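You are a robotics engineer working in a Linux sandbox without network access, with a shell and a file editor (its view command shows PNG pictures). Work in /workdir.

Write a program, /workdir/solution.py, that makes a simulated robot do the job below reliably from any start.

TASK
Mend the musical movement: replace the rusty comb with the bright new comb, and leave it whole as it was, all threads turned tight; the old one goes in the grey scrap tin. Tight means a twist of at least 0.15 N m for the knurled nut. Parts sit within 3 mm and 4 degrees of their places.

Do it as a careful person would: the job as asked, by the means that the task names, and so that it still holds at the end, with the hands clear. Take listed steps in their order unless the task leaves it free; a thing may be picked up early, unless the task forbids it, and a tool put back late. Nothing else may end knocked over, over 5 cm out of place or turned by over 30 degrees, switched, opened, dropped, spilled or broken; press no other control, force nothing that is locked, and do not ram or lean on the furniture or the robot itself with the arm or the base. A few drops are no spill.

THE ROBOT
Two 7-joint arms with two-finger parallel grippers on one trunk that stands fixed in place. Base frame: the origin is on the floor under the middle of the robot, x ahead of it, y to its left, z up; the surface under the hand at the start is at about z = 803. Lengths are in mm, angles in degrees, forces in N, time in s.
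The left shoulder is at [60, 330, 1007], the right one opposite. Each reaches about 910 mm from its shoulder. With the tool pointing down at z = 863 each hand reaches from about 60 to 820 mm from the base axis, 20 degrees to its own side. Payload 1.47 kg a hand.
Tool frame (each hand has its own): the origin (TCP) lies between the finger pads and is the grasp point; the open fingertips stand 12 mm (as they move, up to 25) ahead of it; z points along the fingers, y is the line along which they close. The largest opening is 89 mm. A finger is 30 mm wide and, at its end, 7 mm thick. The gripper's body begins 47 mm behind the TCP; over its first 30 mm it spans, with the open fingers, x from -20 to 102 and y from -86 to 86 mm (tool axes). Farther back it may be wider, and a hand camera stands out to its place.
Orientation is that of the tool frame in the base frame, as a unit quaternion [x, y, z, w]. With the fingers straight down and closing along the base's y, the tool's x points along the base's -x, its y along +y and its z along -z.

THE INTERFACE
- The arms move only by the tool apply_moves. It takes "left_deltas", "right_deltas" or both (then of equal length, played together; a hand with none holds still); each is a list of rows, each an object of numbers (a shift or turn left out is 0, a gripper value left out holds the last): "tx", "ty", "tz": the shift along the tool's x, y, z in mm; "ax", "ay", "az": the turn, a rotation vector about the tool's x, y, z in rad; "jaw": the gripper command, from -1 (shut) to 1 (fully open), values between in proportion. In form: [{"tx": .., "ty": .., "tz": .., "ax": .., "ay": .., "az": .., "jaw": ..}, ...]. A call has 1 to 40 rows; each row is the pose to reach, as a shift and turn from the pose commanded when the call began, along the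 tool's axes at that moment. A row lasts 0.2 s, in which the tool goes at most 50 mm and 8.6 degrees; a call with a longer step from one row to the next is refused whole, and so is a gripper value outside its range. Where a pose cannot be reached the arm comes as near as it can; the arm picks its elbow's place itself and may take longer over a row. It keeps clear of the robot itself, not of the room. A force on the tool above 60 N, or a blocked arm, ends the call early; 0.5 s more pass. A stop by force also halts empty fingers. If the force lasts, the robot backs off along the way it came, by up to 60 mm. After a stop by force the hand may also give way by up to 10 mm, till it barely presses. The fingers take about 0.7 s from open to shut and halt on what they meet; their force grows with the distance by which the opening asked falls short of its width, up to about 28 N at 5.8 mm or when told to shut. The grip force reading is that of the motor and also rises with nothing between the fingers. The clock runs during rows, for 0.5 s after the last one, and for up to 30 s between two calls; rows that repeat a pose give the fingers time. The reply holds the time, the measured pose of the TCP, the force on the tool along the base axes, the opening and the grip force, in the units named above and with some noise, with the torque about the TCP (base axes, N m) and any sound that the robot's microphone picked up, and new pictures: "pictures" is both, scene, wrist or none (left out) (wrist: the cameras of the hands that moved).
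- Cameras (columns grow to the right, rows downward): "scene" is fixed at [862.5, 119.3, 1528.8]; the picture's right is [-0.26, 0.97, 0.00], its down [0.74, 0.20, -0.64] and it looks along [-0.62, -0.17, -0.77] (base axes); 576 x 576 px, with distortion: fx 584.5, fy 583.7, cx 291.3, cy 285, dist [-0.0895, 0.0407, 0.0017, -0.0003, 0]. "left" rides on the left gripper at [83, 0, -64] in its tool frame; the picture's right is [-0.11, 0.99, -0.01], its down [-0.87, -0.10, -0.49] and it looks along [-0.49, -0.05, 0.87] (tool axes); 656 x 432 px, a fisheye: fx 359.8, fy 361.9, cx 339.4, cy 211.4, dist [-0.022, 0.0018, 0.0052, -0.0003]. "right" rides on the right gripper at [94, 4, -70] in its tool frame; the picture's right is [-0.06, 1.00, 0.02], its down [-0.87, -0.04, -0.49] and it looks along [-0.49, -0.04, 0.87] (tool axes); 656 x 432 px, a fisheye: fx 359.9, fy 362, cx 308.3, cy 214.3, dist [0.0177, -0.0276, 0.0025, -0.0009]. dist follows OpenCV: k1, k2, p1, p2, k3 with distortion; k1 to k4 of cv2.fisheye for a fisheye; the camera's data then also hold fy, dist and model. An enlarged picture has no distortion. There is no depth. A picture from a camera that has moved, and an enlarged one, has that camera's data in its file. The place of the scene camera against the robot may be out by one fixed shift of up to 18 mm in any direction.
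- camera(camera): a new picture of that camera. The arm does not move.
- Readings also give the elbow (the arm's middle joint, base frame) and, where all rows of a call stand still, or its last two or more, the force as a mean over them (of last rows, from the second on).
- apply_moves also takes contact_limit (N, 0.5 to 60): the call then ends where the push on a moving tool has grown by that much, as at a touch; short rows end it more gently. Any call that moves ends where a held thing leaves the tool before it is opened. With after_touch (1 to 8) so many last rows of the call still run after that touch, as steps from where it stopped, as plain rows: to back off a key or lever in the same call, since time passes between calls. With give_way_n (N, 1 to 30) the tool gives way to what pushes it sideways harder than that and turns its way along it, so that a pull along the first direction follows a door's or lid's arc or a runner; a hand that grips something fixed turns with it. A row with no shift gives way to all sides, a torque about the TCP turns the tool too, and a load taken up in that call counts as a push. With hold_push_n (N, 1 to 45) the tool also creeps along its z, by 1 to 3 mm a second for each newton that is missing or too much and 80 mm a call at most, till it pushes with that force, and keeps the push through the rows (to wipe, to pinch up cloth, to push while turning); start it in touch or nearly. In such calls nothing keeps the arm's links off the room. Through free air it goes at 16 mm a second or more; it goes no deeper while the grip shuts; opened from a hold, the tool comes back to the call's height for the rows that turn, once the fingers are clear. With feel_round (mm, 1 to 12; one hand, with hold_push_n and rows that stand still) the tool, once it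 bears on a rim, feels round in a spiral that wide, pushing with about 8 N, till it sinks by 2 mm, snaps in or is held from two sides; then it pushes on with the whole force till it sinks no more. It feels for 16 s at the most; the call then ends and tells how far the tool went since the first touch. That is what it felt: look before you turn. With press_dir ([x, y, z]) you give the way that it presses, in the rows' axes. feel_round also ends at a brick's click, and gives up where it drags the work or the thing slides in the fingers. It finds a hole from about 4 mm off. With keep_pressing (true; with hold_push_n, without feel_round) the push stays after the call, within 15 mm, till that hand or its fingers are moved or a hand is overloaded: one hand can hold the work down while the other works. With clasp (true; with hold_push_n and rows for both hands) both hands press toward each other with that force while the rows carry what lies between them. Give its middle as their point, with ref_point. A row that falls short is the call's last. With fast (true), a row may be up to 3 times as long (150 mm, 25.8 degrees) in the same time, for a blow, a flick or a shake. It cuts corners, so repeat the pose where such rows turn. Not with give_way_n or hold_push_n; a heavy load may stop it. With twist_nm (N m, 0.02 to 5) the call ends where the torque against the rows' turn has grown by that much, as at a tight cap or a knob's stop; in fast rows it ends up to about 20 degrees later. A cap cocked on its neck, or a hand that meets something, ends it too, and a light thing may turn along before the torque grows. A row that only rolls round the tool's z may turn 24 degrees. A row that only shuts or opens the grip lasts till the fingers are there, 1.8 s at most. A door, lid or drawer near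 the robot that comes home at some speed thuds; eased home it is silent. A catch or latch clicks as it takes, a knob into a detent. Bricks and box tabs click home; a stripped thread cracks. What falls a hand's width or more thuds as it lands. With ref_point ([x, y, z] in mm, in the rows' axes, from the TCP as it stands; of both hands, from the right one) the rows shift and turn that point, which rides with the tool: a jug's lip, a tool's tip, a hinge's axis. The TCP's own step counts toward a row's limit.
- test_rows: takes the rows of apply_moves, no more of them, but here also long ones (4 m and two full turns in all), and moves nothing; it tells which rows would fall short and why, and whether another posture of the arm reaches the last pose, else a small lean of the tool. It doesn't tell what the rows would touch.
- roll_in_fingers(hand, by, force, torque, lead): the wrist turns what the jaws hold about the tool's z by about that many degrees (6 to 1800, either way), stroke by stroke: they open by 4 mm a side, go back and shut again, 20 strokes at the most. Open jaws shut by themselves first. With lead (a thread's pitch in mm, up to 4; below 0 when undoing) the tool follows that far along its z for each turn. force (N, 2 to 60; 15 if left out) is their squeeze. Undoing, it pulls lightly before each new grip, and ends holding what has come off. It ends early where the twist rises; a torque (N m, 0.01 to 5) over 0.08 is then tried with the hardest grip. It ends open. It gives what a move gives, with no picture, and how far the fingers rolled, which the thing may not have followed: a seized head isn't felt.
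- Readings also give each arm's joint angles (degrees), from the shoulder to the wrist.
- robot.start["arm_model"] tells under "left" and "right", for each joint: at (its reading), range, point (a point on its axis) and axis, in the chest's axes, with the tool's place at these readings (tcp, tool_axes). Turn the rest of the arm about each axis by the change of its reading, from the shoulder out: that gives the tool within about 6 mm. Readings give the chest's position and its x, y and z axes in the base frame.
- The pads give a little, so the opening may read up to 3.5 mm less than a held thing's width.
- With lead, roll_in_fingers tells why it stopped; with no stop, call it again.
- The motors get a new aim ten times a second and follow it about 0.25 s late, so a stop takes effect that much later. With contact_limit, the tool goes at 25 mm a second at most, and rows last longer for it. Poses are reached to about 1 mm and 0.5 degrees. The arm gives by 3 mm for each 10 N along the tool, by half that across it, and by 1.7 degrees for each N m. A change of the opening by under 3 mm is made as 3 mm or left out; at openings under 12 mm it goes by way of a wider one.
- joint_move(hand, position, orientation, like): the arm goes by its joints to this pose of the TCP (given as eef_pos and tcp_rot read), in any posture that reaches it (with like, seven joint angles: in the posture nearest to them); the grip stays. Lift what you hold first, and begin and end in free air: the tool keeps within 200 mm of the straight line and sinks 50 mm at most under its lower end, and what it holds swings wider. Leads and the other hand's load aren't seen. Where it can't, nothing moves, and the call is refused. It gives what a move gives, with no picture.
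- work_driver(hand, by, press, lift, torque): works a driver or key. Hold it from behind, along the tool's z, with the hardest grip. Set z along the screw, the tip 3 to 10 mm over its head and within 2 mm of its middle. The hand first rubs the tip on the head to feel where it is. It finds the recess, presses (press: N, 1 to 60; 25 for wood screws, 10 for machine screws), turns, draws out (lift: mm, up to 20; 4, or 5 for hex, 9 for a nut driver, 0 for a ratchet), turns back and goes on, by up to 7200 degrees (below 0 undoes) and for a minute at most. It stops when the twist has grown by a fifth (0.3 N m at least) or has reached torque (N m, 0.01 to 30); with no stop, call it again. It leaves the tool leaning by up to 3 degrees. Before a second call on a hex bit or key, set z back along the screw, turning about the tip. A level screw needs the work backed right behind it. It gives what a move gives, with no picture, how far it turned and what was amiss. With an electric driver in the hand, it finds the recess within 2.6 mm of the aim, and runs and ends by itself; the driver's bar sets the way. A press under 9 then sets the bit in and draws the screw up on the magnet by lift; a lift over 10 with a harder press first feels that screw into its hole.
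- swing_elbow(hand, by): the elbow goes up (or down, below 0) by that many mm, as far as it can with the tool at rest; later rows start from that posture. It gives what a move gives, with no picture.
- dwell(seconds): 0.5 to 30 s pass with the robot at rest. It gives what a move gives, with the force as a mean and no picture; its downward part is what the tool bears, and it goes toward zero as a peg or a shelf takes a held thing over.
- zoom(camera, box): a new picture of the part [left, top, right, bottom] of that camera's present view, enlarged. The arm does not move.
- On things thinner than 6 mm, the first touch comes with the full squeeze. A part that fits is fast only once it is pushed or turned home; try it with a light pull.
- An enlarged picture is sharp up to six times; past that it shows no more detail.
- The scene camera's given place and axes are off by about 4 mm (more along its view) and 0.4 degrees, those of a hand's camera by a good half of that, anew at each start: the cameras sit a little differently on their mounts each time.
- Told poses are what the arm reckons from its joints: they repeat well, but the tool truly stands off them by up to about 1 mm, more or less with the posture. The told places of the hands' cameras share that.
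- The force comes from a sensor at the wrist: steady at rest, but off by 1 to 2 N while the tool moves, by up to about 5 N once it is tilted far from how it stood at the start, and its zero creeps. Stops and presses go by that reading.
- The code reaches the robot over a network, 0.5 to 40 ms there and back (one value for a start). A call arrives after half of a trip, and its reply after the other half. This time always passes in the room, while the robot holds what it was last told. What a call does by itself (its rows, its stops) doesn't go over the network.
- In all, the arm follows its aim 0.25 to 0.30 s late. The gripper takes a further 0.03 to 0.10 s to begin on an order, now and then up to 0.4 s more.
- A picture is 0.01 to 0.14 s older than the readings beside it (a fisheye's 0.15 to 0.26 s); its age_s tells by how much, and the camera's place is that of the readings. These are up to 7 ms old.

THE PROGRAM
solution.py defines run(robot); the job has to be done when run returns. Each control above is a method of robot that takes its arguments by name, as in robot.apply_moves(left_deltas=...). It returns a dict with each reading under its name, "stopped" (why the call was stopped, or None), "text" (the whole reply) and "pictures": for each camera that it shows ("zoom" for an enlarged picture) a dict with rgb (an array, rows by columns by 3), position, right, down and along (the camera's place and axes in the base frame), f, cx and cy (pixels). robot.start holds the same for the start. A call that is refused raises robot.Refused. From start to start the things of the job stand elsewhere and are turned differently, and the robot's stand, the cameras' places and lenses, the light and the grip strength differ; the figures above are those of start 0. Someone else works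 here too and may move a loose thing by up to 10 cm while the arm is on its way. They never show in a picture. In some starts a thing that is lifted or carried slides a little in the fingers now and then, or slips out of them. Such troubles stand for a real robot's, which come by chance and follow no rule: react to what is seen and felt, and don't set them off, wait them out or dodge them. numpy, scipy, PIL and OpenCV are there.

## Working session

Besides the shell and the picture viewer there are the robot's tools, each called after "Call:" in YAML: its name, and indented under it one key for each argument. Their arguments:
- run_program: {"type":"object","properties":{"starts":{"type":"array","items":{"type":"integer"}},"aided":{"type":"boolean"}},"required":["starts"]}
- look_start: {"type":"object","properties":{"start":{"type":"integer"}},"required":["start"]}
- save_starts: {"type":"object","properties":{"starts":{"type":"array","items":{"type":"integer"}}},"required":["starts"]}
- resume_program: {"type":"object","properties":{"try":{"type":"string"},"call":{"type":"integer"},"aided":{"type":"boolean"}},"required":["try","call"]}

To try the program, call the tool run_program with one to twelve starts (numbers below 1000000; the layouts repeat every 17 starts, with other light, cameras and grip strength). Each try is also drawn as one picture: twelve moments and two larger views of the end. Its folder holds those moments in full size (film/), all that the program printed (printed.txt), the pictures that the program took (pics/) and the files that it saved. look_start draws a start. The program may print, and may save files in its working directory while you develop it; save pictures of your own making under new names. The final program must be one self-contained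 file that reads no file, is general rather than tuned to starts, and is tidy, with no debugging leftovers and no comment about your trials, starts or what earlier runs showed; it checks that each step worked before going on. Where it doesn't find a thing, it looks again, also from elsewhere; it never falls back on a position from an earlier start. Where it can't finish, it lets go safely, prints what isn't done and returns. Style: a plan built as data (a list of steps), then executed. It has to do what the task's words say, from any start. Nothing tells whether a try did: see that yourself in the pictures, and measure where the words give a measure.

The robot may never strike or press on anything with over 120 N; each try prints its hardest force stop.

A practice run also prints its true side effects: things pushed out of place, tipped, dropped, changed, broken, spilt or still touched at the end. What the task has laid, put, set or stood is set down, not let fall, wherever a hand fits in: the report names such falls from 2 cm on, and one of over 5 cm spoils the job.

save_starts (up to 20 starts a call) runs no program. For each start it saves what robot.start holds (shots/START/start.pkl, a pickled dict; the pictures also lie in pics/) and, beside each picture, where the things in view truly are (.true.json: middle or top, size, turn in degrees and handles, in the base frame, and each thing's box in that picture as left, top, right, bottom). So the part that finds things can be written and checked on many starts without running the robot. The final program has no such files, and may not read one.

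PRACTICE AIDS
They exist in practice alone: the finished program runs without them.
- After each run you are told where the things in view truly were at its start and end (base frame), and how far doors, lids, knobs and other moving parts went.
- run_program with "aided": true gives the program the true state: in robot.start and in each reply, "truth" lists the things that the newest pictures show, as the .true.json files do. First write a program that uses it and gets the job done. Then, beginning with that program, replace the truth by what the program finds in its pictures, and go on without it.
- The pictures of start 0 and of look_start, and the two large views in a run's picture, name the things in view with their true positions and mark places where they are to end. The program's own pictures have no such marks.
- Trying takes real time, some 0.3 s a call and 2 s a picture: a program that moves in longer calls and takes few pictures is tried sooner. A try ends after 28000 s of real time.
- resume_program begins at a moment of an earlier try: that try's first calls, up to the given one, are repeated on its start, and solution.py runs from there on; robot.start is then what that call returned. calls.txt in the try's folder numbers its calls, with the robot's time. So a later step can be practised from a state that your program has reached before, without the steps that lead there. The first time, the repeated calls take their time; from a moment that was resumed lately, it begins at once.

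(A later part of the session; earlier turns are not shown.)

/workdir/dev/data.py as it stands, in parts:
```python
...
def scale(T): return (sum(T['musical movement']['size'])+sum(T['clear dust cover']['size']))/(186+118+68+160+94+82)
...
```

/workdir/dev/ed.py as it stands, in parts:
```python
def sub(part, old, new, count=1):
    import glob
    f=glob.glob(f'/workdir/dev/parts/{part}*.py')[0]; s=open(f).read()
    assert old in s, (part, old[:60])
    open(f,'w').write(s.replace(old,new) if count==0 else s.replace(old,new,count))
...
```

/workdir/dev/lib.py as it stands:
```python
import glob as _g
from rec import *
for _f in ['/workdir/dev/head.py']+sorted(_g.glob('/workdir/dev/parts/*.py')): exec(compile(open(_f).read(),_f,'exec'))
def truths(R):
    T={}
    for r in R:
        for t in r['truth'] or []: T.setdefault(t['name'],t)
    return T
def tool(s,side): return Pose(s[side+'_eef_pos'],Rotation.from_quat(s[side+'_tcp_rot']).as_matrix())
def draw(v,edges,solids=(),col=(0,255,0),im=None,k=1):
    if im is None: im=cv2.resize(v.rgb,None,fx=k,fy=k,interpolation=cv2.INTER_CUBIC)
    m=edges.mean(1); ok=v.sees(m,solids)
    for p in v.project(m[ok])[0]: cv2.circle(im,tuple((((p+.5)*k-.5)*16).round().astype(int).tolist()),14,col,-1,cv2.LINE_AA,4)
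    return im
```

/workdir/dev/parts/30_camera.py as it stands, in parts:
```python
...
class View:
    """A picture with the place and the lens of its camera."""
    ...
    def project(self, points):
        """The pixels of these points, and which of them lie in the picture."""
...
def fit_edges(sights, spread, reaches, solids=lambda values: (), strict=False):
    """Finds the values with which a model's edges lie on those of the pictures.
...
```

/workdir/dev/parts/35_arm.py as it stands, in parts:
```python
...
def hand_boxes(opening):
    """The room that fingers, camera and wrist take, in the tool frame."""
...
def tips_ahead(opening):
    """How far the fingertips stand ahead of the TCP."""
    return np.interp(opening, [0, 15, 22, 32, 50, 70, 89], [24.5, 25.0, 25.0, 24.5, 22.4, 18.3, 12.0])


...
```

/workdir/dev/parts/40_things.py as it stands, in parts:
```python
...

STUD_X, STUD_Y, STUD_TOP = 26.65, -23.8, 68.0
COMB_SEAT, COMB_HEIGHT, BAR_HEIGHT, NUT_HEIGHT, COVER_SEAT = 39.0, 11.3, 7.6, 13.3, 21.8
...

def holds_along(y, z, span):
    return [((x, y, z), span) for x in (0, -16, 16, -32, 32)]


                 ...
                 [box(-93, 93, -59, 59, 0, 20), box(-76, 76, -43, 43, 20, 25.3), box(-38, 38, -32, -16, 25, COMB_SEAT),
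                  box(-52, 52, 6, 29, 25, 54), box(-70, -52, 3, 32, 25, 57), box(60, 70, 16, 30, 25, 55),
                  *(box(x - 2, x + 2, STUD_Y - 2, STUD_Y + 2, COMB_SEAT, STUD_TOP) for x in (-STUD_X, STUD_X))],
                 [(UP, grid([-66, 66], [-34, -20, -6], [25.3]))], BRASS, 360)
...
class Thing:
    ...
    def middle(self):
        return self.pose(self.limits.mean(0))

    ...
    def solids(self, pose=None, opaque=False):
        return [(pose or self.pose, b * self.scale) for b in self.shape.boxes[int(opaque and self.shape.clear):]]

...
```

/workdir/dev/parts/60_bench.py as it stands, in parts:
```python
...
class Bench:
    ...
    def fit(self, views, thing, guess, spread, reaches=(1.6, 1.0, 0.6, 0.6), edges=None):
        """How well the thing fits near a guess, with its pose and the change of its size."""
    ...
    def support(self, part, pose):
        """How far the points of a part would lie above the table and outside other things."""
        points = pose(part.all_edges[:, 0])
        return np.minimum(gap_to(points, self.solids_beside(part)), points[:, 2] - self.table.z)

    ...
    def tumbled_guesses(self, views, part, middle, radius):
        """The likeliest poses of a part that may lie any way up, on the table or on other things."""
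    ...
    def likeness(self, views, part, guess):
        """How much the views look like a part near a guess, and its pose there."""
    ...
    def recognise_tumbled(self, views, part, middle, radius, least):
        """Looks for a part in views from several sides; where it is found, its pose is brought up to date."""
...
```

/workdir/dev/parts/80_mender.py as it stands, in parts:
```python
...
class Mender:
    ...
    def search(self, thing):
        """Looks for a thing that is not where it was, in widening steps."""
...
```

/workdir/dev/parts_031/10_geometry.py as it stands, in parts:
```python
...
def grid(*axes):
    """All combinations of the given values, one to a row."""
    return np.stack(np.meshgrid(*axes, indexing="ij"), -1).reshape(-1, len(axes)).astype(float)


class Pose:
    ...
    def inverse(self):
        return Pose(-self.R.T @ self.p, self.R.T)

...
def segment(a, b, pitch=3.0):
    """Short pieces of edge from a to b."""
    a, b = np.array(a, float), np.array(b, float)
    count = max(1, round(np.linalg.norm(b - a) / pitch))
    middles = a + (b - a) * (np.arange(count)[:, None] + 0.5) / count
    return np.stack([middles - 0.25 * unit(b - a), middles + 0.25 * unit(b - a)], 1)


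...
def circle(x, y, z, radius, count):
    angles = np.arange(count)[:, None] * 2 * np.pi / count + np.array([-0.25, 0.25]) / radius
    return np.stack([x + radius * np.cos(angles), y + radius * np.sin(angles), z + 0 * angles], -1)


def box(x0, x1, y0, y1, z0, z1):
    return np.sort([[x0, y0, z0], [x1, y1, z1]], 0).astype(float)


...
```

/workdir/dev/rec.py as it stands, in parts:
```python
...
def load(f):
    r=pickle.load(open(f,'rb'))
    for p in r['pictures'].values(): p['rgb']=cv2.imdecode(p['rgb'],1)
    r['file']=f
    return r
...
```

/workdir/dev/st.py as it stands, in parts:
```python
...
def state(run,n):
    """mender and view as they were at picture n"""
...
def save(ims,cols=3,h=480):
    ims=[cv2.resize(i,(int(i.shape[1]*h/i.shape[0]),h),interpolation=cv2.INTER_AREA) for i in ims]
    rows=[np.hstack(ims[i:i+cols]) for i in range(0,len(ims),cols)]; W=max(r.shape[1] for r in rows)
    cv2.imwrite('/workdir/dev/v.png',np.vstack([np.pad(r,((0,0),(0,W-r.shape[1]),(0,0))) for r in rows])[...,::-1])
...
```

Call:
run_program:
  starts: [219,209]
  aided: true

```text
start 219: the program ran to its end; ended at 1027 s after 533 calls; force stops 0; side effects: none; picture: runs/034_start219/film.png
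truly, at the start (base frame, mm): bright new comb middle [378.0, 29.0, 810.0], turned -30.0 degrees; brass clamp bar middle [598.0, -38.0, 857.0], turned -176.0 degrees; clear dust cover middle [600.0, -61.0, 865.0], turned -176.0 degrees; knurled nut middle [624.0, -36.0, 867.0], turned -176.0 degrees; knurled nut middle [572.0, -40.0, 867.0], turned -176.0 degrees; rusty comb middle [599.0, -48.0, 848.0], turned -176.0 degrees; scrap tin top [392.0, -99.0, 808.0], turned 174.0 degrees; lighter trigger middle [418.0, -237.0, 834.0], slid to -0.0 (shut 0.0, open 3.0); long gas lighter middle [387.0, -239.0, 816.0], turned -177.0 degrees; grey scrap tin middle [392.0, -99.0, 815.0], turned 174.0 degrees; candle snuffer middle [405.0, -337.0, 823.0], turned 159.0 degrees; plant jug middle [597.0, -268.0, 864.0], turned -58.0 degrees; musical movement middle [600.0, -61.0, 837.0], turned -176.0 degrees; pillar candle middle [485.0, -484.0, 851.0], turned 110.0 degrees; pillar candle middle [269.0, -523.0, 837.0], turned 137.0 degrees
truly, at the end (base frame, mm): bright new comb middle [597.0, -47.0, 848.0], turned -175.0 degrees; brass clamp bar middle [597.0, -37.0, 857.0], turned -175.0 degrees; clear dust cover middle [599.0, -61.0, 865.0], turned -175.0 degrees; knurled nut middle [622.0, -36.0, 867.0], turned 126.0 degrees; knurled nut middle [570.0, -40.0, 867.0], turned -165.0 degrees; rusty comb middle [395.0, -108.0, 813.0], turned 174.0 degrees; scrap tin top [392.0, -99.0, 808.0], turned 174.0 degrees; pillar candle middle [269.0, -523.0, 837.0], turned 137.0 degrees; pillar candle middle [485.0, -484.0, 851.0], turned 110.0 degrees; candle snuffer middle [405.0, -337.0, 823.0], turned 159.0 degrees; lighter trigger middle [418.0, -237.0, 834.0], slid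 to -0.0 (shut 0.0, open 3.0); long gas lighter middle [387.0, -239.0, 816.0], turned -177.0 degrees; plant jug middle [597.0, -268.0, 864.0], turned -58.0 degrees
truly, parts that move: lighter trigger slides from 0 (shut) to 3 (open) mm: -0 at the start, -0 to -0 on the way, -0 at the end; music box crank turns from 0 (shut) to 360 (open) degrees: -0 at the start, -0 to -0 on the way, -0 at the end; music box lid turns from 0 (shut) to 100 (open) degrees: -0 at the start, -0 to -0 on the way, -0 at the end; typewriter stop key slides from 0 (shut) to 12 (open) mm: -0 at the start, -0 to -0 on the way, -0 at the end; typewriter space bar slides from 0 (shut) to 10 (open) mm: -0 at the start, -0 to -0 on the way, -0 at the end; typewriter N key slides from 0 (shut) to 12 (open) mm: -0 at the start, -0 to -0 on the way, -0 at the end
The movement is mended.

start 209: the program ran to its end; ended at 1014 s after 536 calls; force stops 0; side effects: none; picture: runs/034_start209/film.png
truly, at the start (base frame, mm): bright new comb middle [559.0, 122.0, 812.0], turned -136.0 degrees; brass clamp bar middle [596.0, 23.0, 862.0], turned -135.0 degrees; clear dust cover middle [614.0, 6.0, 870.0], turned -135.0 degrees; knurled nut middle [615.0, 43.0, 872.0], turned -135.0 degrees; knurled nut middle [577.0, 4.0, 873.0], turned 69.0 degrees; rusty comb middle [604.0, 16.0, 852.0], turned -135.0 degrees; scrap tin top [469.0, -141.0, 810.0], turned 133.0 degrees; grey scrap tin middle [469.0, -141.0, 817.0], turned 133.0 degrees; musical movement middle [614.0, 6.0, 841.0], turned -135.0 degrees; lighter trigger middle [575.0, -235.0, 837.0], slid to -0.0 (shut 0.0, open 3.0); long gas lighter middle [554.0, -259.0, 818.0], turned -131.0 degrees; plant jug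 middle [749.0, -128.0, 867.0], turned -61.0 degrees
truly, at the end (base frame, mm): bright new comb middle [601.0, 16.0, 852.0], turned -134.0 degrees; brass clamp bar middle [594.0, 24.0, 862.0], turned -134.0 degrees; clear dust cover middle [611.0, 5.0, 870.0], turned -134.0 degrees; knurled nut middle [613.0, 42.0, 872.0], turned -127.0 degrees; knurled nut middle [575.0, 3.0, 872.0], turned 138.0 degrees; rusty comb middle [471.0, -135.0, 816.0], turned -47.0 degrees; scrap tin top [469.0, -141.0, 810.0], turned 133.0 degrees
truly, parts that move: lighter trigger slides from 0 (shut) to 3 (open) mm: -0 at the start, -0 to -0 on the way, -0 at the end; music box lid turns from 0 (shut) to 100 (open) degrees: -0 at the start, -0 to -0 on the way, -0 at the end; music box crank turns from 0 (shut) to 360 (open) degrees: -0 at the start, -0 to -0 on the way, -0 at the end; typewriter stop key slides from 0 (shut) to 11 (open) mm: -0 at the start, -0 to -0 on the way, -0 at the end; typewriter comma key slides from 0 (shut) to 11 (open) mm: -0 at the start, -0 to -0 on the way, -0 at the end; typewriter L key slides from 0 (shut) to 11 (open) mm: -0 at the start, -0 to -0 on the way, -0 at the end; typewriter P key slides from 0 (shut) to 11 (open) mm: -0 at the start, -0 to -0 on the way, -0 at the end
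tighten the first nut: the first nut does not come tight
The movement is mended.
```

```bash
cd /workdir/dev; sed -n 1,59p parts/30_camera.py; grep -n "def gap_to" -A12 parts/10_geometry.py; grep -n "def in_sight" -A16 parts/10_geometry.py;  grep -n "def lattice" -A8 parts/10_geometry.py; grep -n "def nudge" -A4 parts/10_geometry.py; grep -n "def draw" -A12 lib.py; cat ../runs/032_start219/pics/305_zoom.json | tr -d ' \n'; grep -h "twist\|TROUBLE" ../runs/034_start209/log.txt
```

```text
# ----------------------------------------------------------------- pictures

class View:
    """A picture with the place and the lens of its camera."""

    def __init__(self, picture, shift=(0, 0, 0), hand=()):
        self.picture, self.rgb, self.hand = picture, picture["rgb"], list(hand)
        axes = np.transpose([picture[k] for k in ("right", "down", "along")])
        self.pose = Pose(np.add(picture["position"], shift), Rotation.from_matrix(axes).as_matrix())
        self.size = np.array(self.rgb.shape[1::-1])
        self.shade = cv2.GaussianBlur(self.rgb.astype(np.float32), (0, 0), 0.8) / float(np.median(self.rgb) + 5)

    def project(self, points):
        """The pixels of these points, and which of them lie in the picture."""
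        lens = self.picture
        local = self.pose.inverse()(points)
        flat = local[..., :2] / np.maximum(local[..., 2:], 1e-3)
        r = np.linalg.norm(flat, axis=-1, keepdims=True) + 1e-9
        inside, k = local[..., 2] > 5, lens.get("dist")
        if lens.get("model") == "fisheye":
            t = np.arctan(r)
            flat = flat * t / r * np.polyval([*k[3::-1], 1], t * t)
            inside &= t[..., 0] < 1.0
        elif k is not None:
            x, y, s = flat[..., :1], flat[..., 1:], r * r
            skew = np.concatenate([2 * k[2] * x * y + k[3] * (s + 2 * x * x),
                                   2 * k[3] * x * y + k[2] * (s + 2 * y * y)], -1)
            flat = flat * np.polyval([k[4], k[1], k[0], 1], s) + skew
            inside &= r[..., 0] < 1.0
        pixels = flat * [lens["f"], lens.get("fy", lens["f"])] + [lens["cx"], lens["cy"]]
        return np.clip(pixels, -1e4, 1e4), inside & np.all((pixels >= 2) & (pixels <= self.size - 3), -1)

    def sees(self, points, solids=()):
        """Which points lie in the picture, hidden neither by the hand nor by these boxes."""
        return self.project(points)[1] & in_sight(self.pose.p, points, [*self.hand, *solids])

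    def pixel_size(self, point):
        return np.linalg.norm(point - self.pose.p) / self.picture["f"]

    def colours(self, points, blur=0.0):
        """The colours at a table of points, as shares of the picture's brightness."""
        image = cv2.GaussianBlur(self.shade, (0, 0), blur) if blur > 0.5 else self.shade
        pixels = self.project(points)[0].astype(np.float32)
        return cv2.remap(image, pixels, None, cv2.INTER_LINEAR, borderMode=cv2.BORDER_REPLICATE)

    def plainness(self, points):
        """For each point, how even the picture is around it, from 0 to 1."""
        around = points[:, None] + grid([-0.6, 0.6], [-0.6, 0.6], [0]) @ self.pose.R.T
        colours = np.log(self.colours(around, 0.5 / self.pixel_size(points[0])) + 0.25)
        return 1 / (1 + colours.var(1).sum(-1) / 0.048 ** 2)

    def edges_near(self, edges, reach):
        """For each piece of edge: the spot of the picture's edge beside it, its normal and its clearness."""
        ends = self.project(edges)[0]
        normal = unit(ends[:, 1] - ends[:, 0])[:, ::-1] * [1, -1]
        steps = np.arange(-np.ceil(reach) - 1.5, np.ceil(reach) + 1.6, 0.5)
        profile = 0
127:def gap_to(points, solids):
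128-    """How far points lie outside the nearest solid; below zero within one."""
129-    gap = np.full(len(points), np.inf)
130-    for frame, limits in solids:
131-        beyond = np.abs(frame.inverse()(points) - limits.mean(0)) - np.ptp(limits, axis=0) / 2
132-        gap = np.minimum(gap, np.maximum.reduce(list(beyond.T)))
133-    return gap
134-
135-
136-def in_sight(eye, points, solids):
137-    """Which points are not hidden from the eye by solids."""
138-    seen = np.ones(np.shape(points)[:-1], bool)
139-    for frame, limits in solids:
136:def in_sight(eye, points, solids):
137-    """Which points are not hidden from the eye by solids."""
138-    seen = np.ones(np.shape(points)[:-1], bool)
139-    for frame, limits in solids:
140-        origin = frame.inverse()(eye)
141-        ray = frame.inverse()(points) - origin + 1e-9
142-        a, b = (limits[0] - origin) / ray, (limits[1] - origin) / ray
143-        enters, leaves = np.minimum(a, b).max(-1), np.maximum(a, b).min(-1)
144-        seen &= ~((enters < leaves) & (enters > 0) & ((1 - enters) * np.linalg.norm(ray, axis=-1) > 2.5))
145-    return seen
120:def lattice(limits, pitch):
121-    """Points that fill a box."""
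122-    return grid(*(np.linspace(a, b, int(np.ceil((b - a) / pitch)) + 1) for a, b in limits.T))
123-
124-
125-# A solid is a frame with a box in it.
126-
127-def gap_to(points, solids):
128-    """How far points lie outside the nearest solid; below zero within one."""
80:def nudge(values):
81-    """A small shift and turn, the turn as a rotation vector in degrees."""
82-    return Pose(values[:3], Rotation.from_rotvec(values[3:6], degrees=True).as_matrix())
83-
84-
10:def draw(v,edges,solids=(),col=(0,255,0),im=None,k=1):
11-    if im is None: im=cv2.resize(v.rgb,None,fx=k,fy=k,interpolation=cv2.INTER_CUBIC)
12-    m=edges.mean(1); ok=v.sees(m,solids)
13-    for p in v.project(m[ok])[0]: cv2.circle(im,tuple((((p+.5)*k-.5)*16).round().astype(int).tolist()),14,col,-1,cv2.LINE_AA,4)
14-    return im
{"position":[599.0,-63.7,1050.1],"right":[0.407,-0.9129,0.0323],"down":[-0.9134,-0.4071,0.0053],"along":[0.0083,-0.0317,-0.9995],"f":716.6,"cx":354.8,"cy":338.2,"age_s":0.211}396   twist 0.20749999999999996
494   twist 0.16
496 TROUBLE the first nut does not come tight
514   twist 0.21
```

```bash
cd /workdir/dev; cat > nat.py <<'E'
from st import *
import re
def nat(start,ns):
    run=f'034_start{start}'
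    log=open(f'../runs/{run}/log.txt').read()
    n0=int(re.search(r'(\d+) STEP fit the new comb',log)[1])
    n=min(k for k in [int(f[-7:-4]) for f in glob.glob(f'../runs/{run}/rec/*.pkl')] if k>n0)
    m,a,v=state(run,n)
    lens={x[1]:np.array(x[2].split(),float) for x in re.finditer(r'lens (\w+) \[(.*?)\]',log)}
    views=[]
    for k in ns:
        p=json.load(open(f'../runs/032_start{start}/pics/{k}_zoom.json')); p['rgb']=cv2.imread(f'../runs/032_start{start}/pics/{k}_zoom.png')[...,::-1].copy()
        views.append(View(p))
    mv=m.bench.movement
    for v in views:   # shift each camera so that the movement fits
        edges=mv.edges
        for reaches in ((6,4,2.5,1.6),(1.6,1,0.6)):
            share,pose,_=m.bench.fit([v],mv,mv.pose,(4,4,4,0,0,1,0,0),reaches)
            v.pose=mv.pose@pose.inverse()@v.pose
        print('view fit',round(share,2),end='; ')
    print('scale',mv.scale[0])
    return m,views
if __name__=='__main__':
    m,views=nat(209,[310,313,317,581,584,587]); mv=m.bench.movement; ims=[]
    for v in views:
        im=None
        for fr,b in mv.solids()[2:6]:
            c=grid(*b.T); E=np.concatenate([segment(p,q,1) for i,p in enumerate(c) for q in c[:i] if np.sum(p!=q)==1])
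            im=draw(v,fr(E),im=im,k=2)
        px=v.project(mv.pose(grid([-80,80],[-40,45],[25,60])))[0]*2; lo=np.maximum(px.min(0),0).astype(int); hi=px.max(0).astype(int)
        ims.append(im[lo[1]:hi[1],lo[0]:hi[0]])
    save(ims,3,520)
E
python3 nat.py
```

```text
view fit 0.84; view fit 0.85; view fit 0.83; view fit 0.84; view fit 0.83; view fit 0.83; scale 1.0225243633191976
```

View /workdir/dev/v.png

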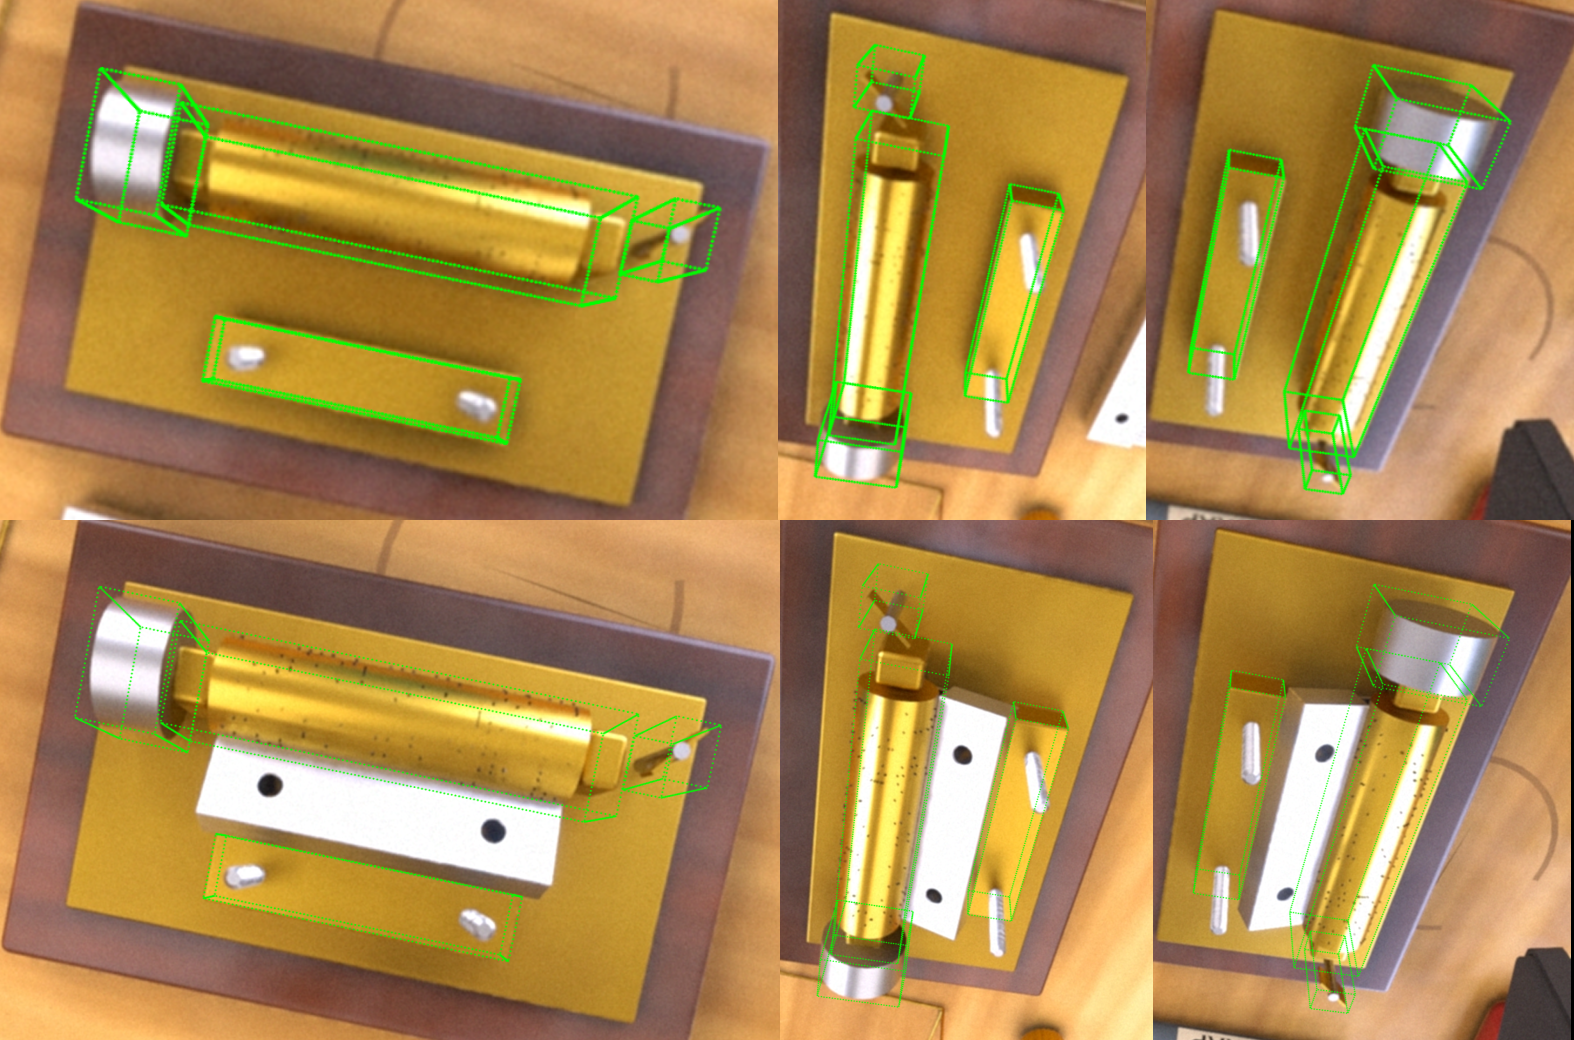

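```bash
cd /workdir/dev; cat > t.py <<'E'
from nat import *
S=[]
for st_,ns in ((209,[581,584,587,590]),(219,[305,308,312])):
    m,views=nat(st_,ns); S+=[(m.bench.movement,v) for v in views]
def cyl(mv,v,x0,x1,y,z,r):
    eye=mv.pose.inverse()(v.pose.p)/mv.scale; d=(eye-[0,y,z])*[0,1,1]; D=np.linalg.norm(d); d/=D; n=np.cross([1,0,0],d); a=r/D
    E=[segment(np.array([x0,y,z])+r*(a*d+s*np.sqrt(1-a*a)*n),np.array([x1,y,z])+r*(a*d+s*np.sqrt(1-a*a)*n),2) for s in (-1,1)]
    for x in (x0,x1):
        c=circle(0,0,0,r,40)[...,[2,0,1]]; c=c[c.mean(1)@d>0]; E.append(c+[x,y,z])
    return mv.pose(np.concatenate(E)*mv.scale)
res=[]
for g in ((-43,43,18,41.5,11),(-67,-52,18,41.5,15)):
    vals,share=fit_edges(lambda d:[(v,cyl(mv,v,*(g+d))) for mv,v in S],[3,3,3,3,3],(2.5,1.6,1,0.6,0.6)); print(g+vals,share); res.append(g+vals)
ims=[]
def bx(b):
    c=grid(*b.T); return np.concatenate([segment(p,q,1) for i,p in enumerate(c) for q in c[:i] if np.sum(p!=q)==1])
for mv,v in S[:3]+S[4:]:
    im=None
    for g in res: im=draw(v,cyl(mv,v,*g),im=im,k=2)
    for b in (box(44.5,52,12,24,25,47),box(-52,-44.5,12,24,25,47),box(57,63,17,23,25,55)): im=draw(v,mv.pose(bx(b)*mv.scale),im=im,k=2,col=(255,0,255))
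    px=v.project(mv.pose(grid([-75,75],[-20,40],[25,60])))[0]*2; lo=np.maximum(px.min(0),0).astype(int); hi=px.max(0).astype(int)
    c=im[lo[1]:hi[1],lo[0]:hi[0]]; ims.append(np.ascontiguousarray(np.rot90(c)) if c.shape[0]>c.shape[1] else c)
save(ims,2,420)
E
python3 t.py
```

```text
view fit 0.84; view fit 0.83; view fit 0.83; view fit 0.82; scale 1.0225243633191976
view fit 0.83; view fit 0.82; view fit 0.84; scale 0.9748659245507656
[-43.37  43.33  18.52  40.51  11.36] 0.4783833883522907Traceback (most recent call last):
  File "/workdir/dev/t.py", line 13, in <module>
    vals,share=fit_edges(lambda d:[(v,cyl(mv,v,*(g+d))) for mv,v in S],[3,3,3,3,3],(2.5,1.6,1,0.6,0.6)); print(g+vals,share); res.append(g+vals)
               ~~~~~~~~~^^^^^^^^^^^^^^^^^^^^^^^^^^^^^^^^^^^^^^^^^^^^^^^^^^^^^^^^^^^^^^^^^^^^^^^^^^^^^^^
  File "/workdir/dev/parts/30_camera.py", line 100, in fit_edges
    slopes = np.transpose([(misses(values + 0.02 * d) - miss) / 0.02 for d in np.eye(len(values))])
                            ~~~~~~^^^^^^^^^^^^^^^^^^^
  File "/workdir/dev/parts/30_camera.py", line 96, in misses
    return np.concatenate([np.sum((now[i][0].project(now[i][1][seen].mean(1))[0] - spots) * normal, 1) / slack
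                                                     ~~~~~~~~~^^^^^^
IndexError: boolean index did not match indexed array along axis 0; size of axis is 54 but size of corresponding boolean axis is 56
```

View /workdir/dev/v.png

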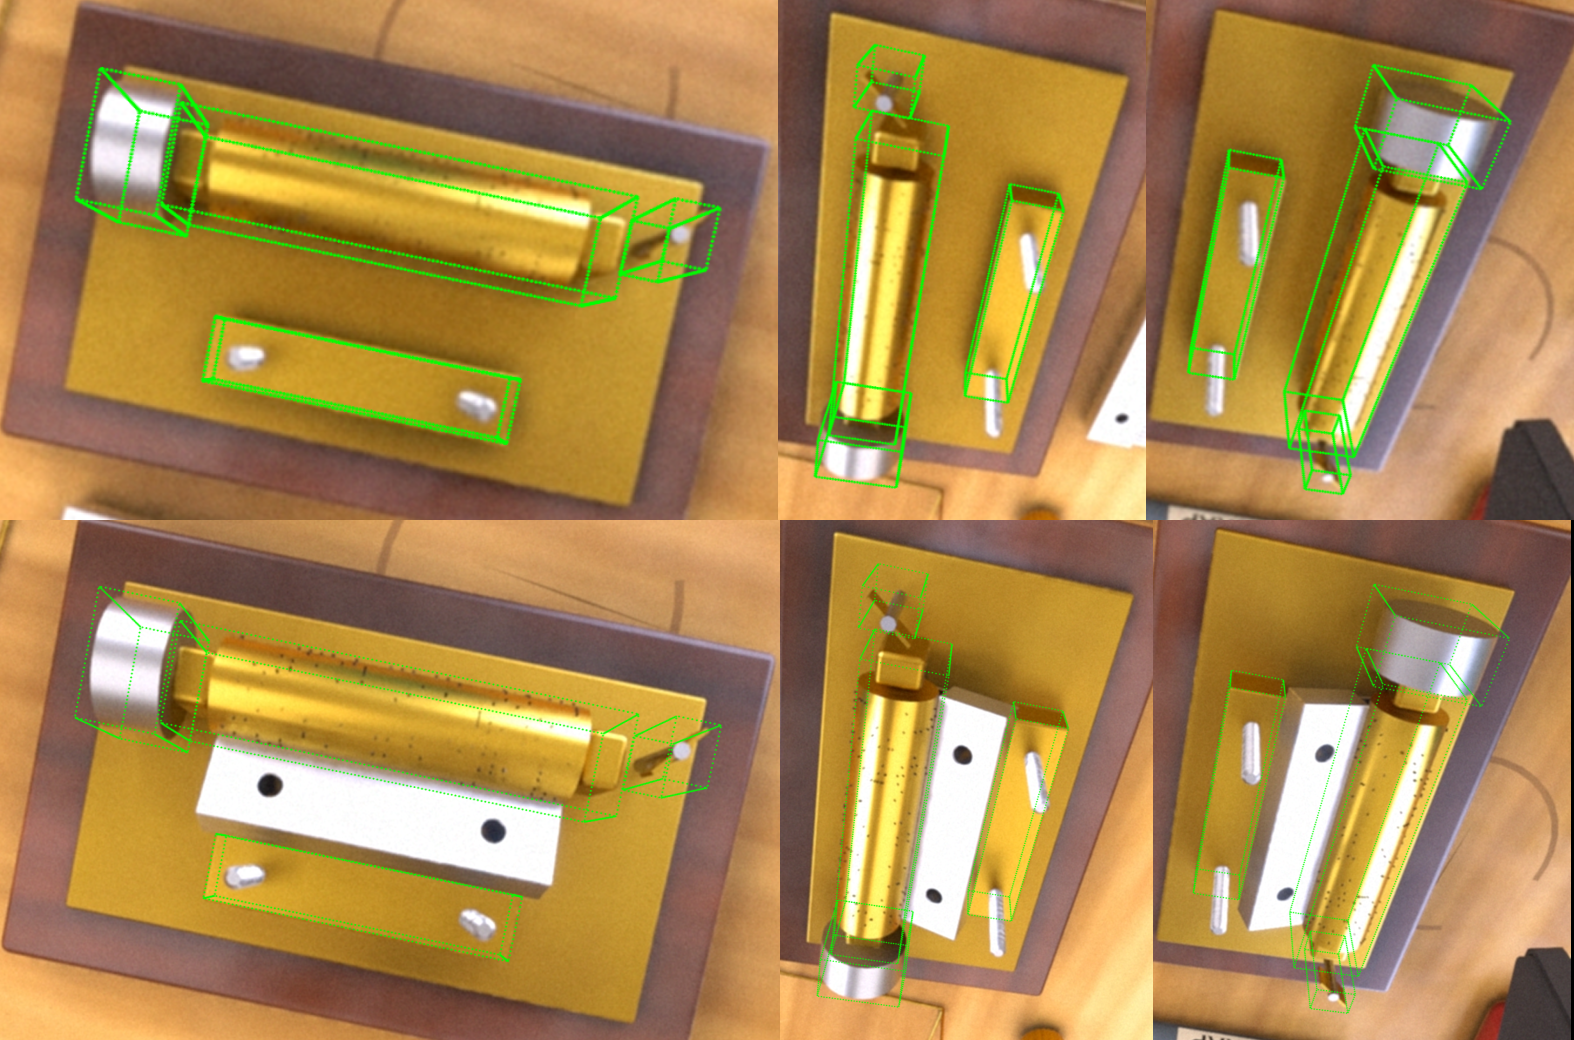

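```bash
cd /workdir/dev; sed -i 's/np.sqrt(1-a\*a)\*n),2) for s/np.sqrt(1-a*a)*n),(x1-x0)\/20.3) for s/; s/c=c\[c.mean(1)@d>0\]/c=c[:20] if c[10,0,2]>0 else c[20:]/' t.py; python3 t.py && echo ok
```

```text
view fit 0.84; view fit 0.83; view fit 0.83; view fit 0.82; scale 1.0225243633191976
view fit 0.83; view fit 0.82; view fit 0.84; scale 0.9748659245507656
[-42.86  42.68  18.78  42.    11.54] 0.6323706917975228
[-68.52 -53.13  18.97  42.05  15.18] 0.7450303041898084
ok
```

View /workdir/dev/v.png

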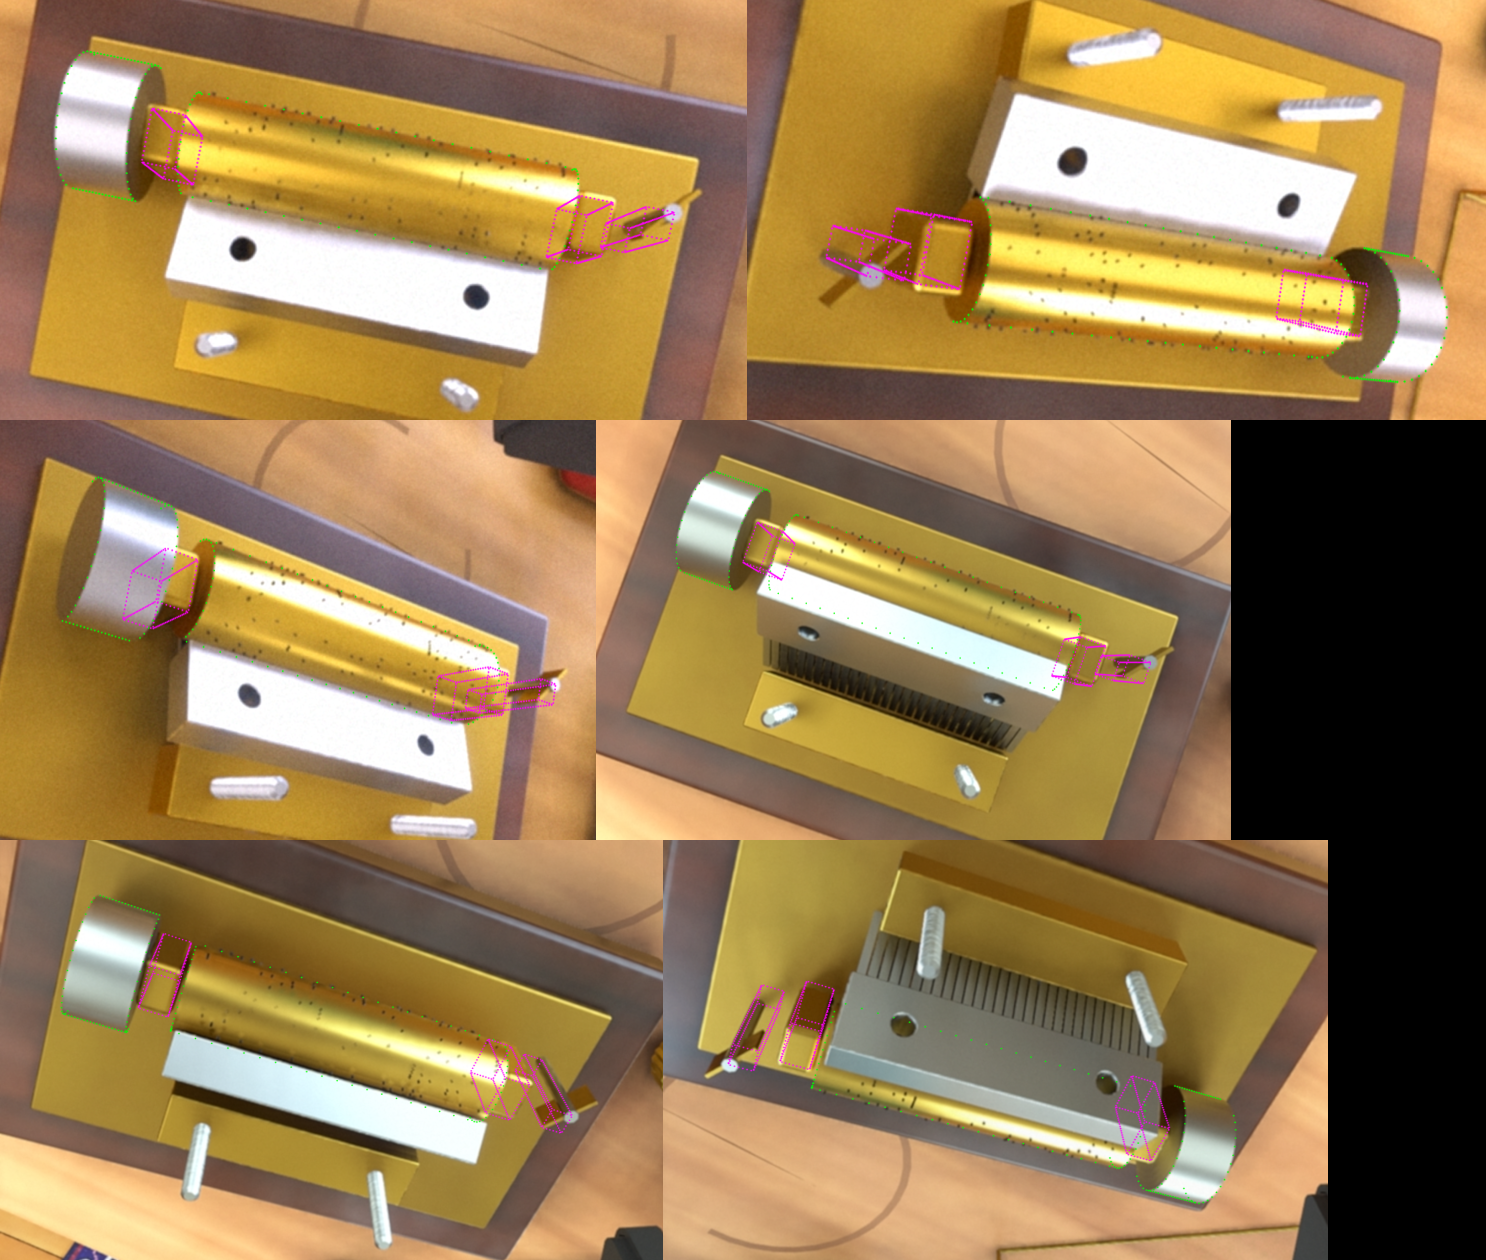

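```bash
cd /workdir/dev
grep -n "solids()\|\.boxes\|solids(" parts/*.py | cut -c1-170; grep -n "^def box" -A3 parts/10_geometry.py
python3 - <<'E'
from ed import *
sub('40_things','''def holds_along(y, z, span):''','''def drum(x0, x1, radius):
    """Boxes that make up something round on the cylinder's axle."""
    return [box(x0, x1, -y, y, -z, z) + AXLE for y, z in radius * np.array([[1, 0.4], [0.75, 0.75], [0.4, 1]])]


def holds_along(y, z, span):''')
sub('40_things','''STUD_X, STUD_Y, STUD_TOP = 26.65, -23.8, 68.0''','''STUD_X, STUD_Y, STUD_TOP, AXLE = 26.65, -23.8, 68.0, (0, 18.9, 42.0)''')
sub('40_things','''                  box(-52, 52, 6, 29, 25, 54), box(-70, -52, 3, 32, 25, 57), box(60, 70, 16, 30, 25, 55),
''','''                  *drum(-43, 43, 11.4), *drum(-68.5, -53, 15.2), box(57, 68, 16, 28, 25, 56),
                  *(box(side * 44, side * 52, 12.5, 25.3, 25, 48) for side in (-1, 1)),
''')
E
cat > t.py <<'E'
from nat import *
import time
P={}
for st_,ns in ((209,[571,574,577,581,584,587]),(219,[295,298,302,305,308,312]),(209,[417,420,423,426,429,433])):
    m,views=nat(st_,ns); b=m.bench; c=b.parts['new comb']; mv=b.movement
    if ns[0]==417: views=[View(v.picture) for v in views]
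    mid=mv.pose([0,-24 if ns[0]!=417 else -100,0])
    for vs,r in ((views[:3],100),(views[3:],28)):
        t=time.time(); G=b.tumbled_guesses(vs,c,mid,r)+[c.pose]; L=sorted([b.likeness(vs,c,g) for g in G],key=first)[::-1]
        for s,p in L[:3]:
            l=mv.pose.inverse()@p; print('  ',round(s,2),l.p/mv.scale,Rotation.from_matrix(l.R).as_euler('ZYX',degrees=True).round())
        print(st_,r,b.recognise_tumbled(vs,c,mid,r,0.5),round(time.time()-t,1)); mid=np.r_[c.middle[:2],b.table.z]
    l=mv.pose.inverse()@c.pose; P[st_,ns[0]]=(l.p,l.R); print(l.p/mv.scale,Rotation.from_matrix(l.R).as_euler('ZYX',degrees=True).round(), b.support(c,c.pose).min())
pickle.dump(P,open('nat.pkl','wb'))
E
python3 t.py
```

```text
parts/30_camera.py:77:    sights(values) lists views with their edges, solids(values) what may hide them; spread tells
parts/30_camera.py:86:            seen = view.sees(edges.mean(1), solids(values * spread))
parts/40_things.py:130:        corners = np.concatenate(self.shape.boxes) * self.scale
parts/40_things.py:155:    def solids(self, pose=None, opaque=False):
parts/40_things.py:156:        return [(pose or self.pose, b * self.scale) for b in self.shape.boxes[int(opaque and self.shape.clear):]]
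parts/40_things.py:159:        return np.concatenate([frame(grid(*b.T)) for frame, b in self.solids(pose)])
parts/50_table.py:38:        gap = np.min([outside(self.points, *solid) for thing in things for solid in thing.solids()[:2]], 0)
parts/60_bench.py:46:        return self.table.relief([solid for thing in standing for solid in thing.solids()], margin, strangers)
parts/60_bench.py:85:                for solid in other.solids(None, opaque)]
parts/60_bench.py:104:        def solids(values):
parts/60_bench.py:106:            carried = [solid for part in parts for solid in part.solids(pose @ part.local, True)]
parts/60_bench.py:107:            return others + thing.solids(pose, True) + carried
parts/60_bench.py:209:            edges = edges[in_sight(UP * 1e4, edges.mean(1), part.solids(tipped, True))]
parts/60_bench.py:235:            plain = np.concatenate([view.plainness(points)[view.sees(points, part.solids(pose))] for view in views])
parts/70_reach.py:107:        hit = max(hit, -gap_to(swept, self.thing.solids()).min())
116:def box(x0, x1, y0, y1, z0, z1):
117-    return np.sort([[x0, y0, z0], [x1, y1, z1]], 0).astype(float)
118-
119-
view fit 0.85; view fit 0.86; view fit 0.85; view fit 0.84; view fit 0.83; view fit 0.84; scale 1.0225243633191976
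   0.76 [ 0.36 -6.41 35.71] [ -0.  -0. -20.]
   0.72 [ 0.34 -2.49 46.26] [ 180.    0. -160.]
   0.58 [ 0.35 -2.63 46.36] [  0.  -0. 157.]
209 100 True 24.5
   0.82 [ 0.3  -6.35 35.75] [  0.  -0. -21.]
   0.82 [ 0.3  -6.35 35.75] [ -0.  -0. -21.]
   0.55 [-2.04 -2.27 41.83] [ 180.   -2. -160.]
209 28 True 12.4
[ 0.3  -6.35 35.74] [  0.  -0. -21.] -0.34143547439043775
view fit 0.87; view fit 0.84; view fit 0.86; view fit 0.83; view fit 0.82; view fit 0.85; scale 0.9748659245507656
   0.64 [-0.16  9.52 48.  ] [ 0. -0. 61.]
   0.63 [-0.1   7.41 48.77] [-180.    0.  -50.]
   0.54 [ 0.27 -0.8  49.94] [-178.    4.  109.]
219 100 True 24.9
   0.85 [-0.17  9.18 48.  ] [-180.   -0.  -59.]
   0.63 [-0.12  8.98 48.16] [ 0. -0. 57.]
   0.63 [-0.12  1.92 58.44] [  -0.    0. -122.]
219 28 True 12.4
[-0.19  9.46 47.99] [-180.   -0.  -61.] -2.181996004298547
view fit 0.85; view fit 0.79; view fit 0.78; view fit 0.8; view fit 0.84; view fit 0.69; scale 1.0225243633191976
   0.49 [-2.59 10.73 48.  ] [-180.    0.  -45.]
   0.44 [  28.01 -122.44   41.57] [ -60.   89. -151.]
   0.4 [-1.38 17.36 56.69] [ -0.   0. 140.]
209 100 False 24.0
   0.4 [  18.19 -111.54    7.46] [-0.  0. 93.]
   0.31 [   8.98 -125.92   25.09] [-175.  -28.   79.]
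   0.26 [  19.72 -118.33   31.8 ] [   3.   -2. -105.]
209 28 False 10.9
[ -46.4  -126.47    0.  ] [-1.  0.  0.] 0.0
```

```bash
cd /workdir/dev; cat > t.py <<'E'
from st import *
import re
def bx(b):
    c=grid(*b.T); return np.concatenate([segment(p,q,1) for i,p in enumerate(c) for q in c[:i] if np.sum(p!=q)==1])
ims=[]
for run,step in (('034_start219','fit the new comb'),('034_start209','put the clamp bar back')):
    log=open(f'../runs/{run}/log.txt').read(); n0=int(re.search(r'(\d+) STEP '+step,log)[1])
    n=min(k for k in [int(f[-7:-4]) for f in glob.glob(f'../runs/{run}/rec/*.pkl')] if k>n0)
    m,a,v=state(run,n); v.hand=[]; v.rgb=(255*(v.rgb/255.)**0.55).astype('u1'); im=None
    for b,col in zip(hand_boxes(a.opening)[4:6],((0,255,0),(255,0,255))): im=draw(v,a.pose(bx(b)),im=im,k=2,col=col)
    ims.append(im[im.shape[0]//2-60:])
save(ims,1,600)
E
python3 t.py
```

```text
(no output)
```

View /workdir/dev/v.png

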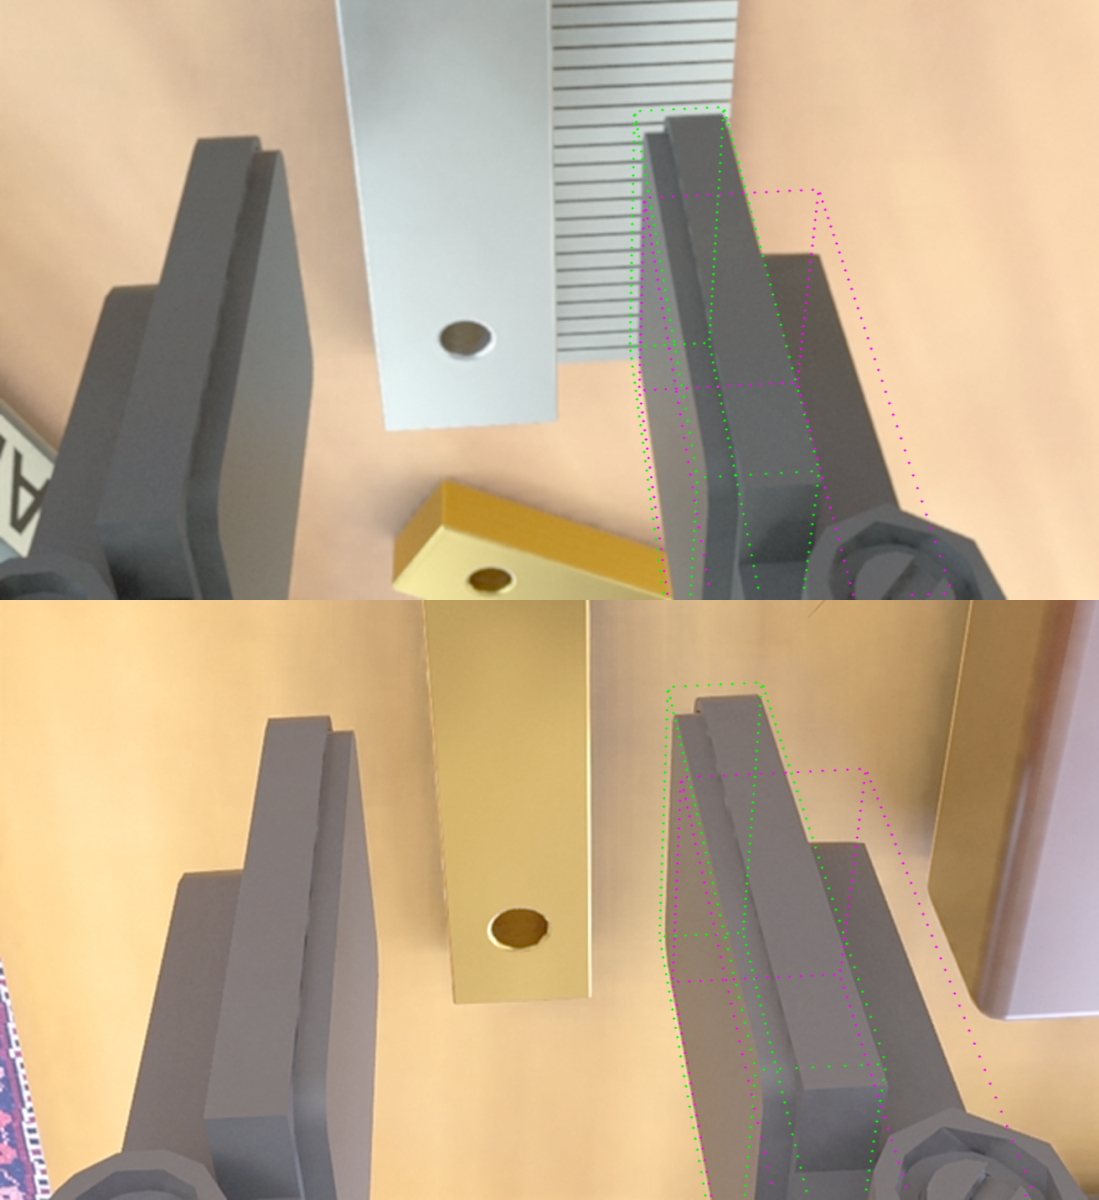

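```bash
cd /workdir/dev; cat > t.py <<'E'
from st import *
S=[]
for run in ('034_start219','034_start209','030_start194'):
    ns=[int(f[-7:-4]) for f in sorted(glob.glob(f'../runs/{run}/rec/???.pkl'))]
    got=[]
    for n in [n for n in ns if n>40][::2]:
        m,a,v=state(run,n); v.hand=[]
        if sum(abs(a.opening-o)<4 for o in got)<(3 if a.opening>80 else 1): got.append(a.opening); S.append((a.pose,a.opening,v))
    print(got)
def E(o,x,out,fr):
    t=tips_ahead(o)-fr; y=o/2+out
    return np.concatenate([e*[1,s,1] for s in (-1,1) for e in (segment([0,0,-.5],[0,0,-12],1)+[x,y,t],segment([0,-.3,0],[0,-3,0],0.3)+[x,y,t])])
R=[]
for g in grid([6,8,10,12],[13.5,15],[6,9,12,15]):
    d,sh=fit_edges(lambda d:[(v,p(E(o,*(g+d)))) for p,o,v in S],[3,3,3],(1.6,1,0.6,0.6)); R.append((sh,g+d))
for r in sorted(R,key=first)[-4:]: print(r)
E
python3 t.py
```

```text
[37.8, 22.1, 33.6, 14.7, 26.9, 88.3, 89.0, 89.0]
[18.9, 34.0, 23.2, 38.3]
[19.1, 88.4, 88.4, 88.4, 23.1, 34.0, 38.0]
(np.float64(0.593022765594483), array([ 7.92, 13.87, 11.56]))
(np.float64(0.5930510167020172), array([ 7.78, 13.88, 11.39]))
(np.float64(0.5931568506635807), array([ 7.68, 13.97, 11.31]))
(np.float64(0.593763196812749), array([ 7.63, 13.95, 11.24]))
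```

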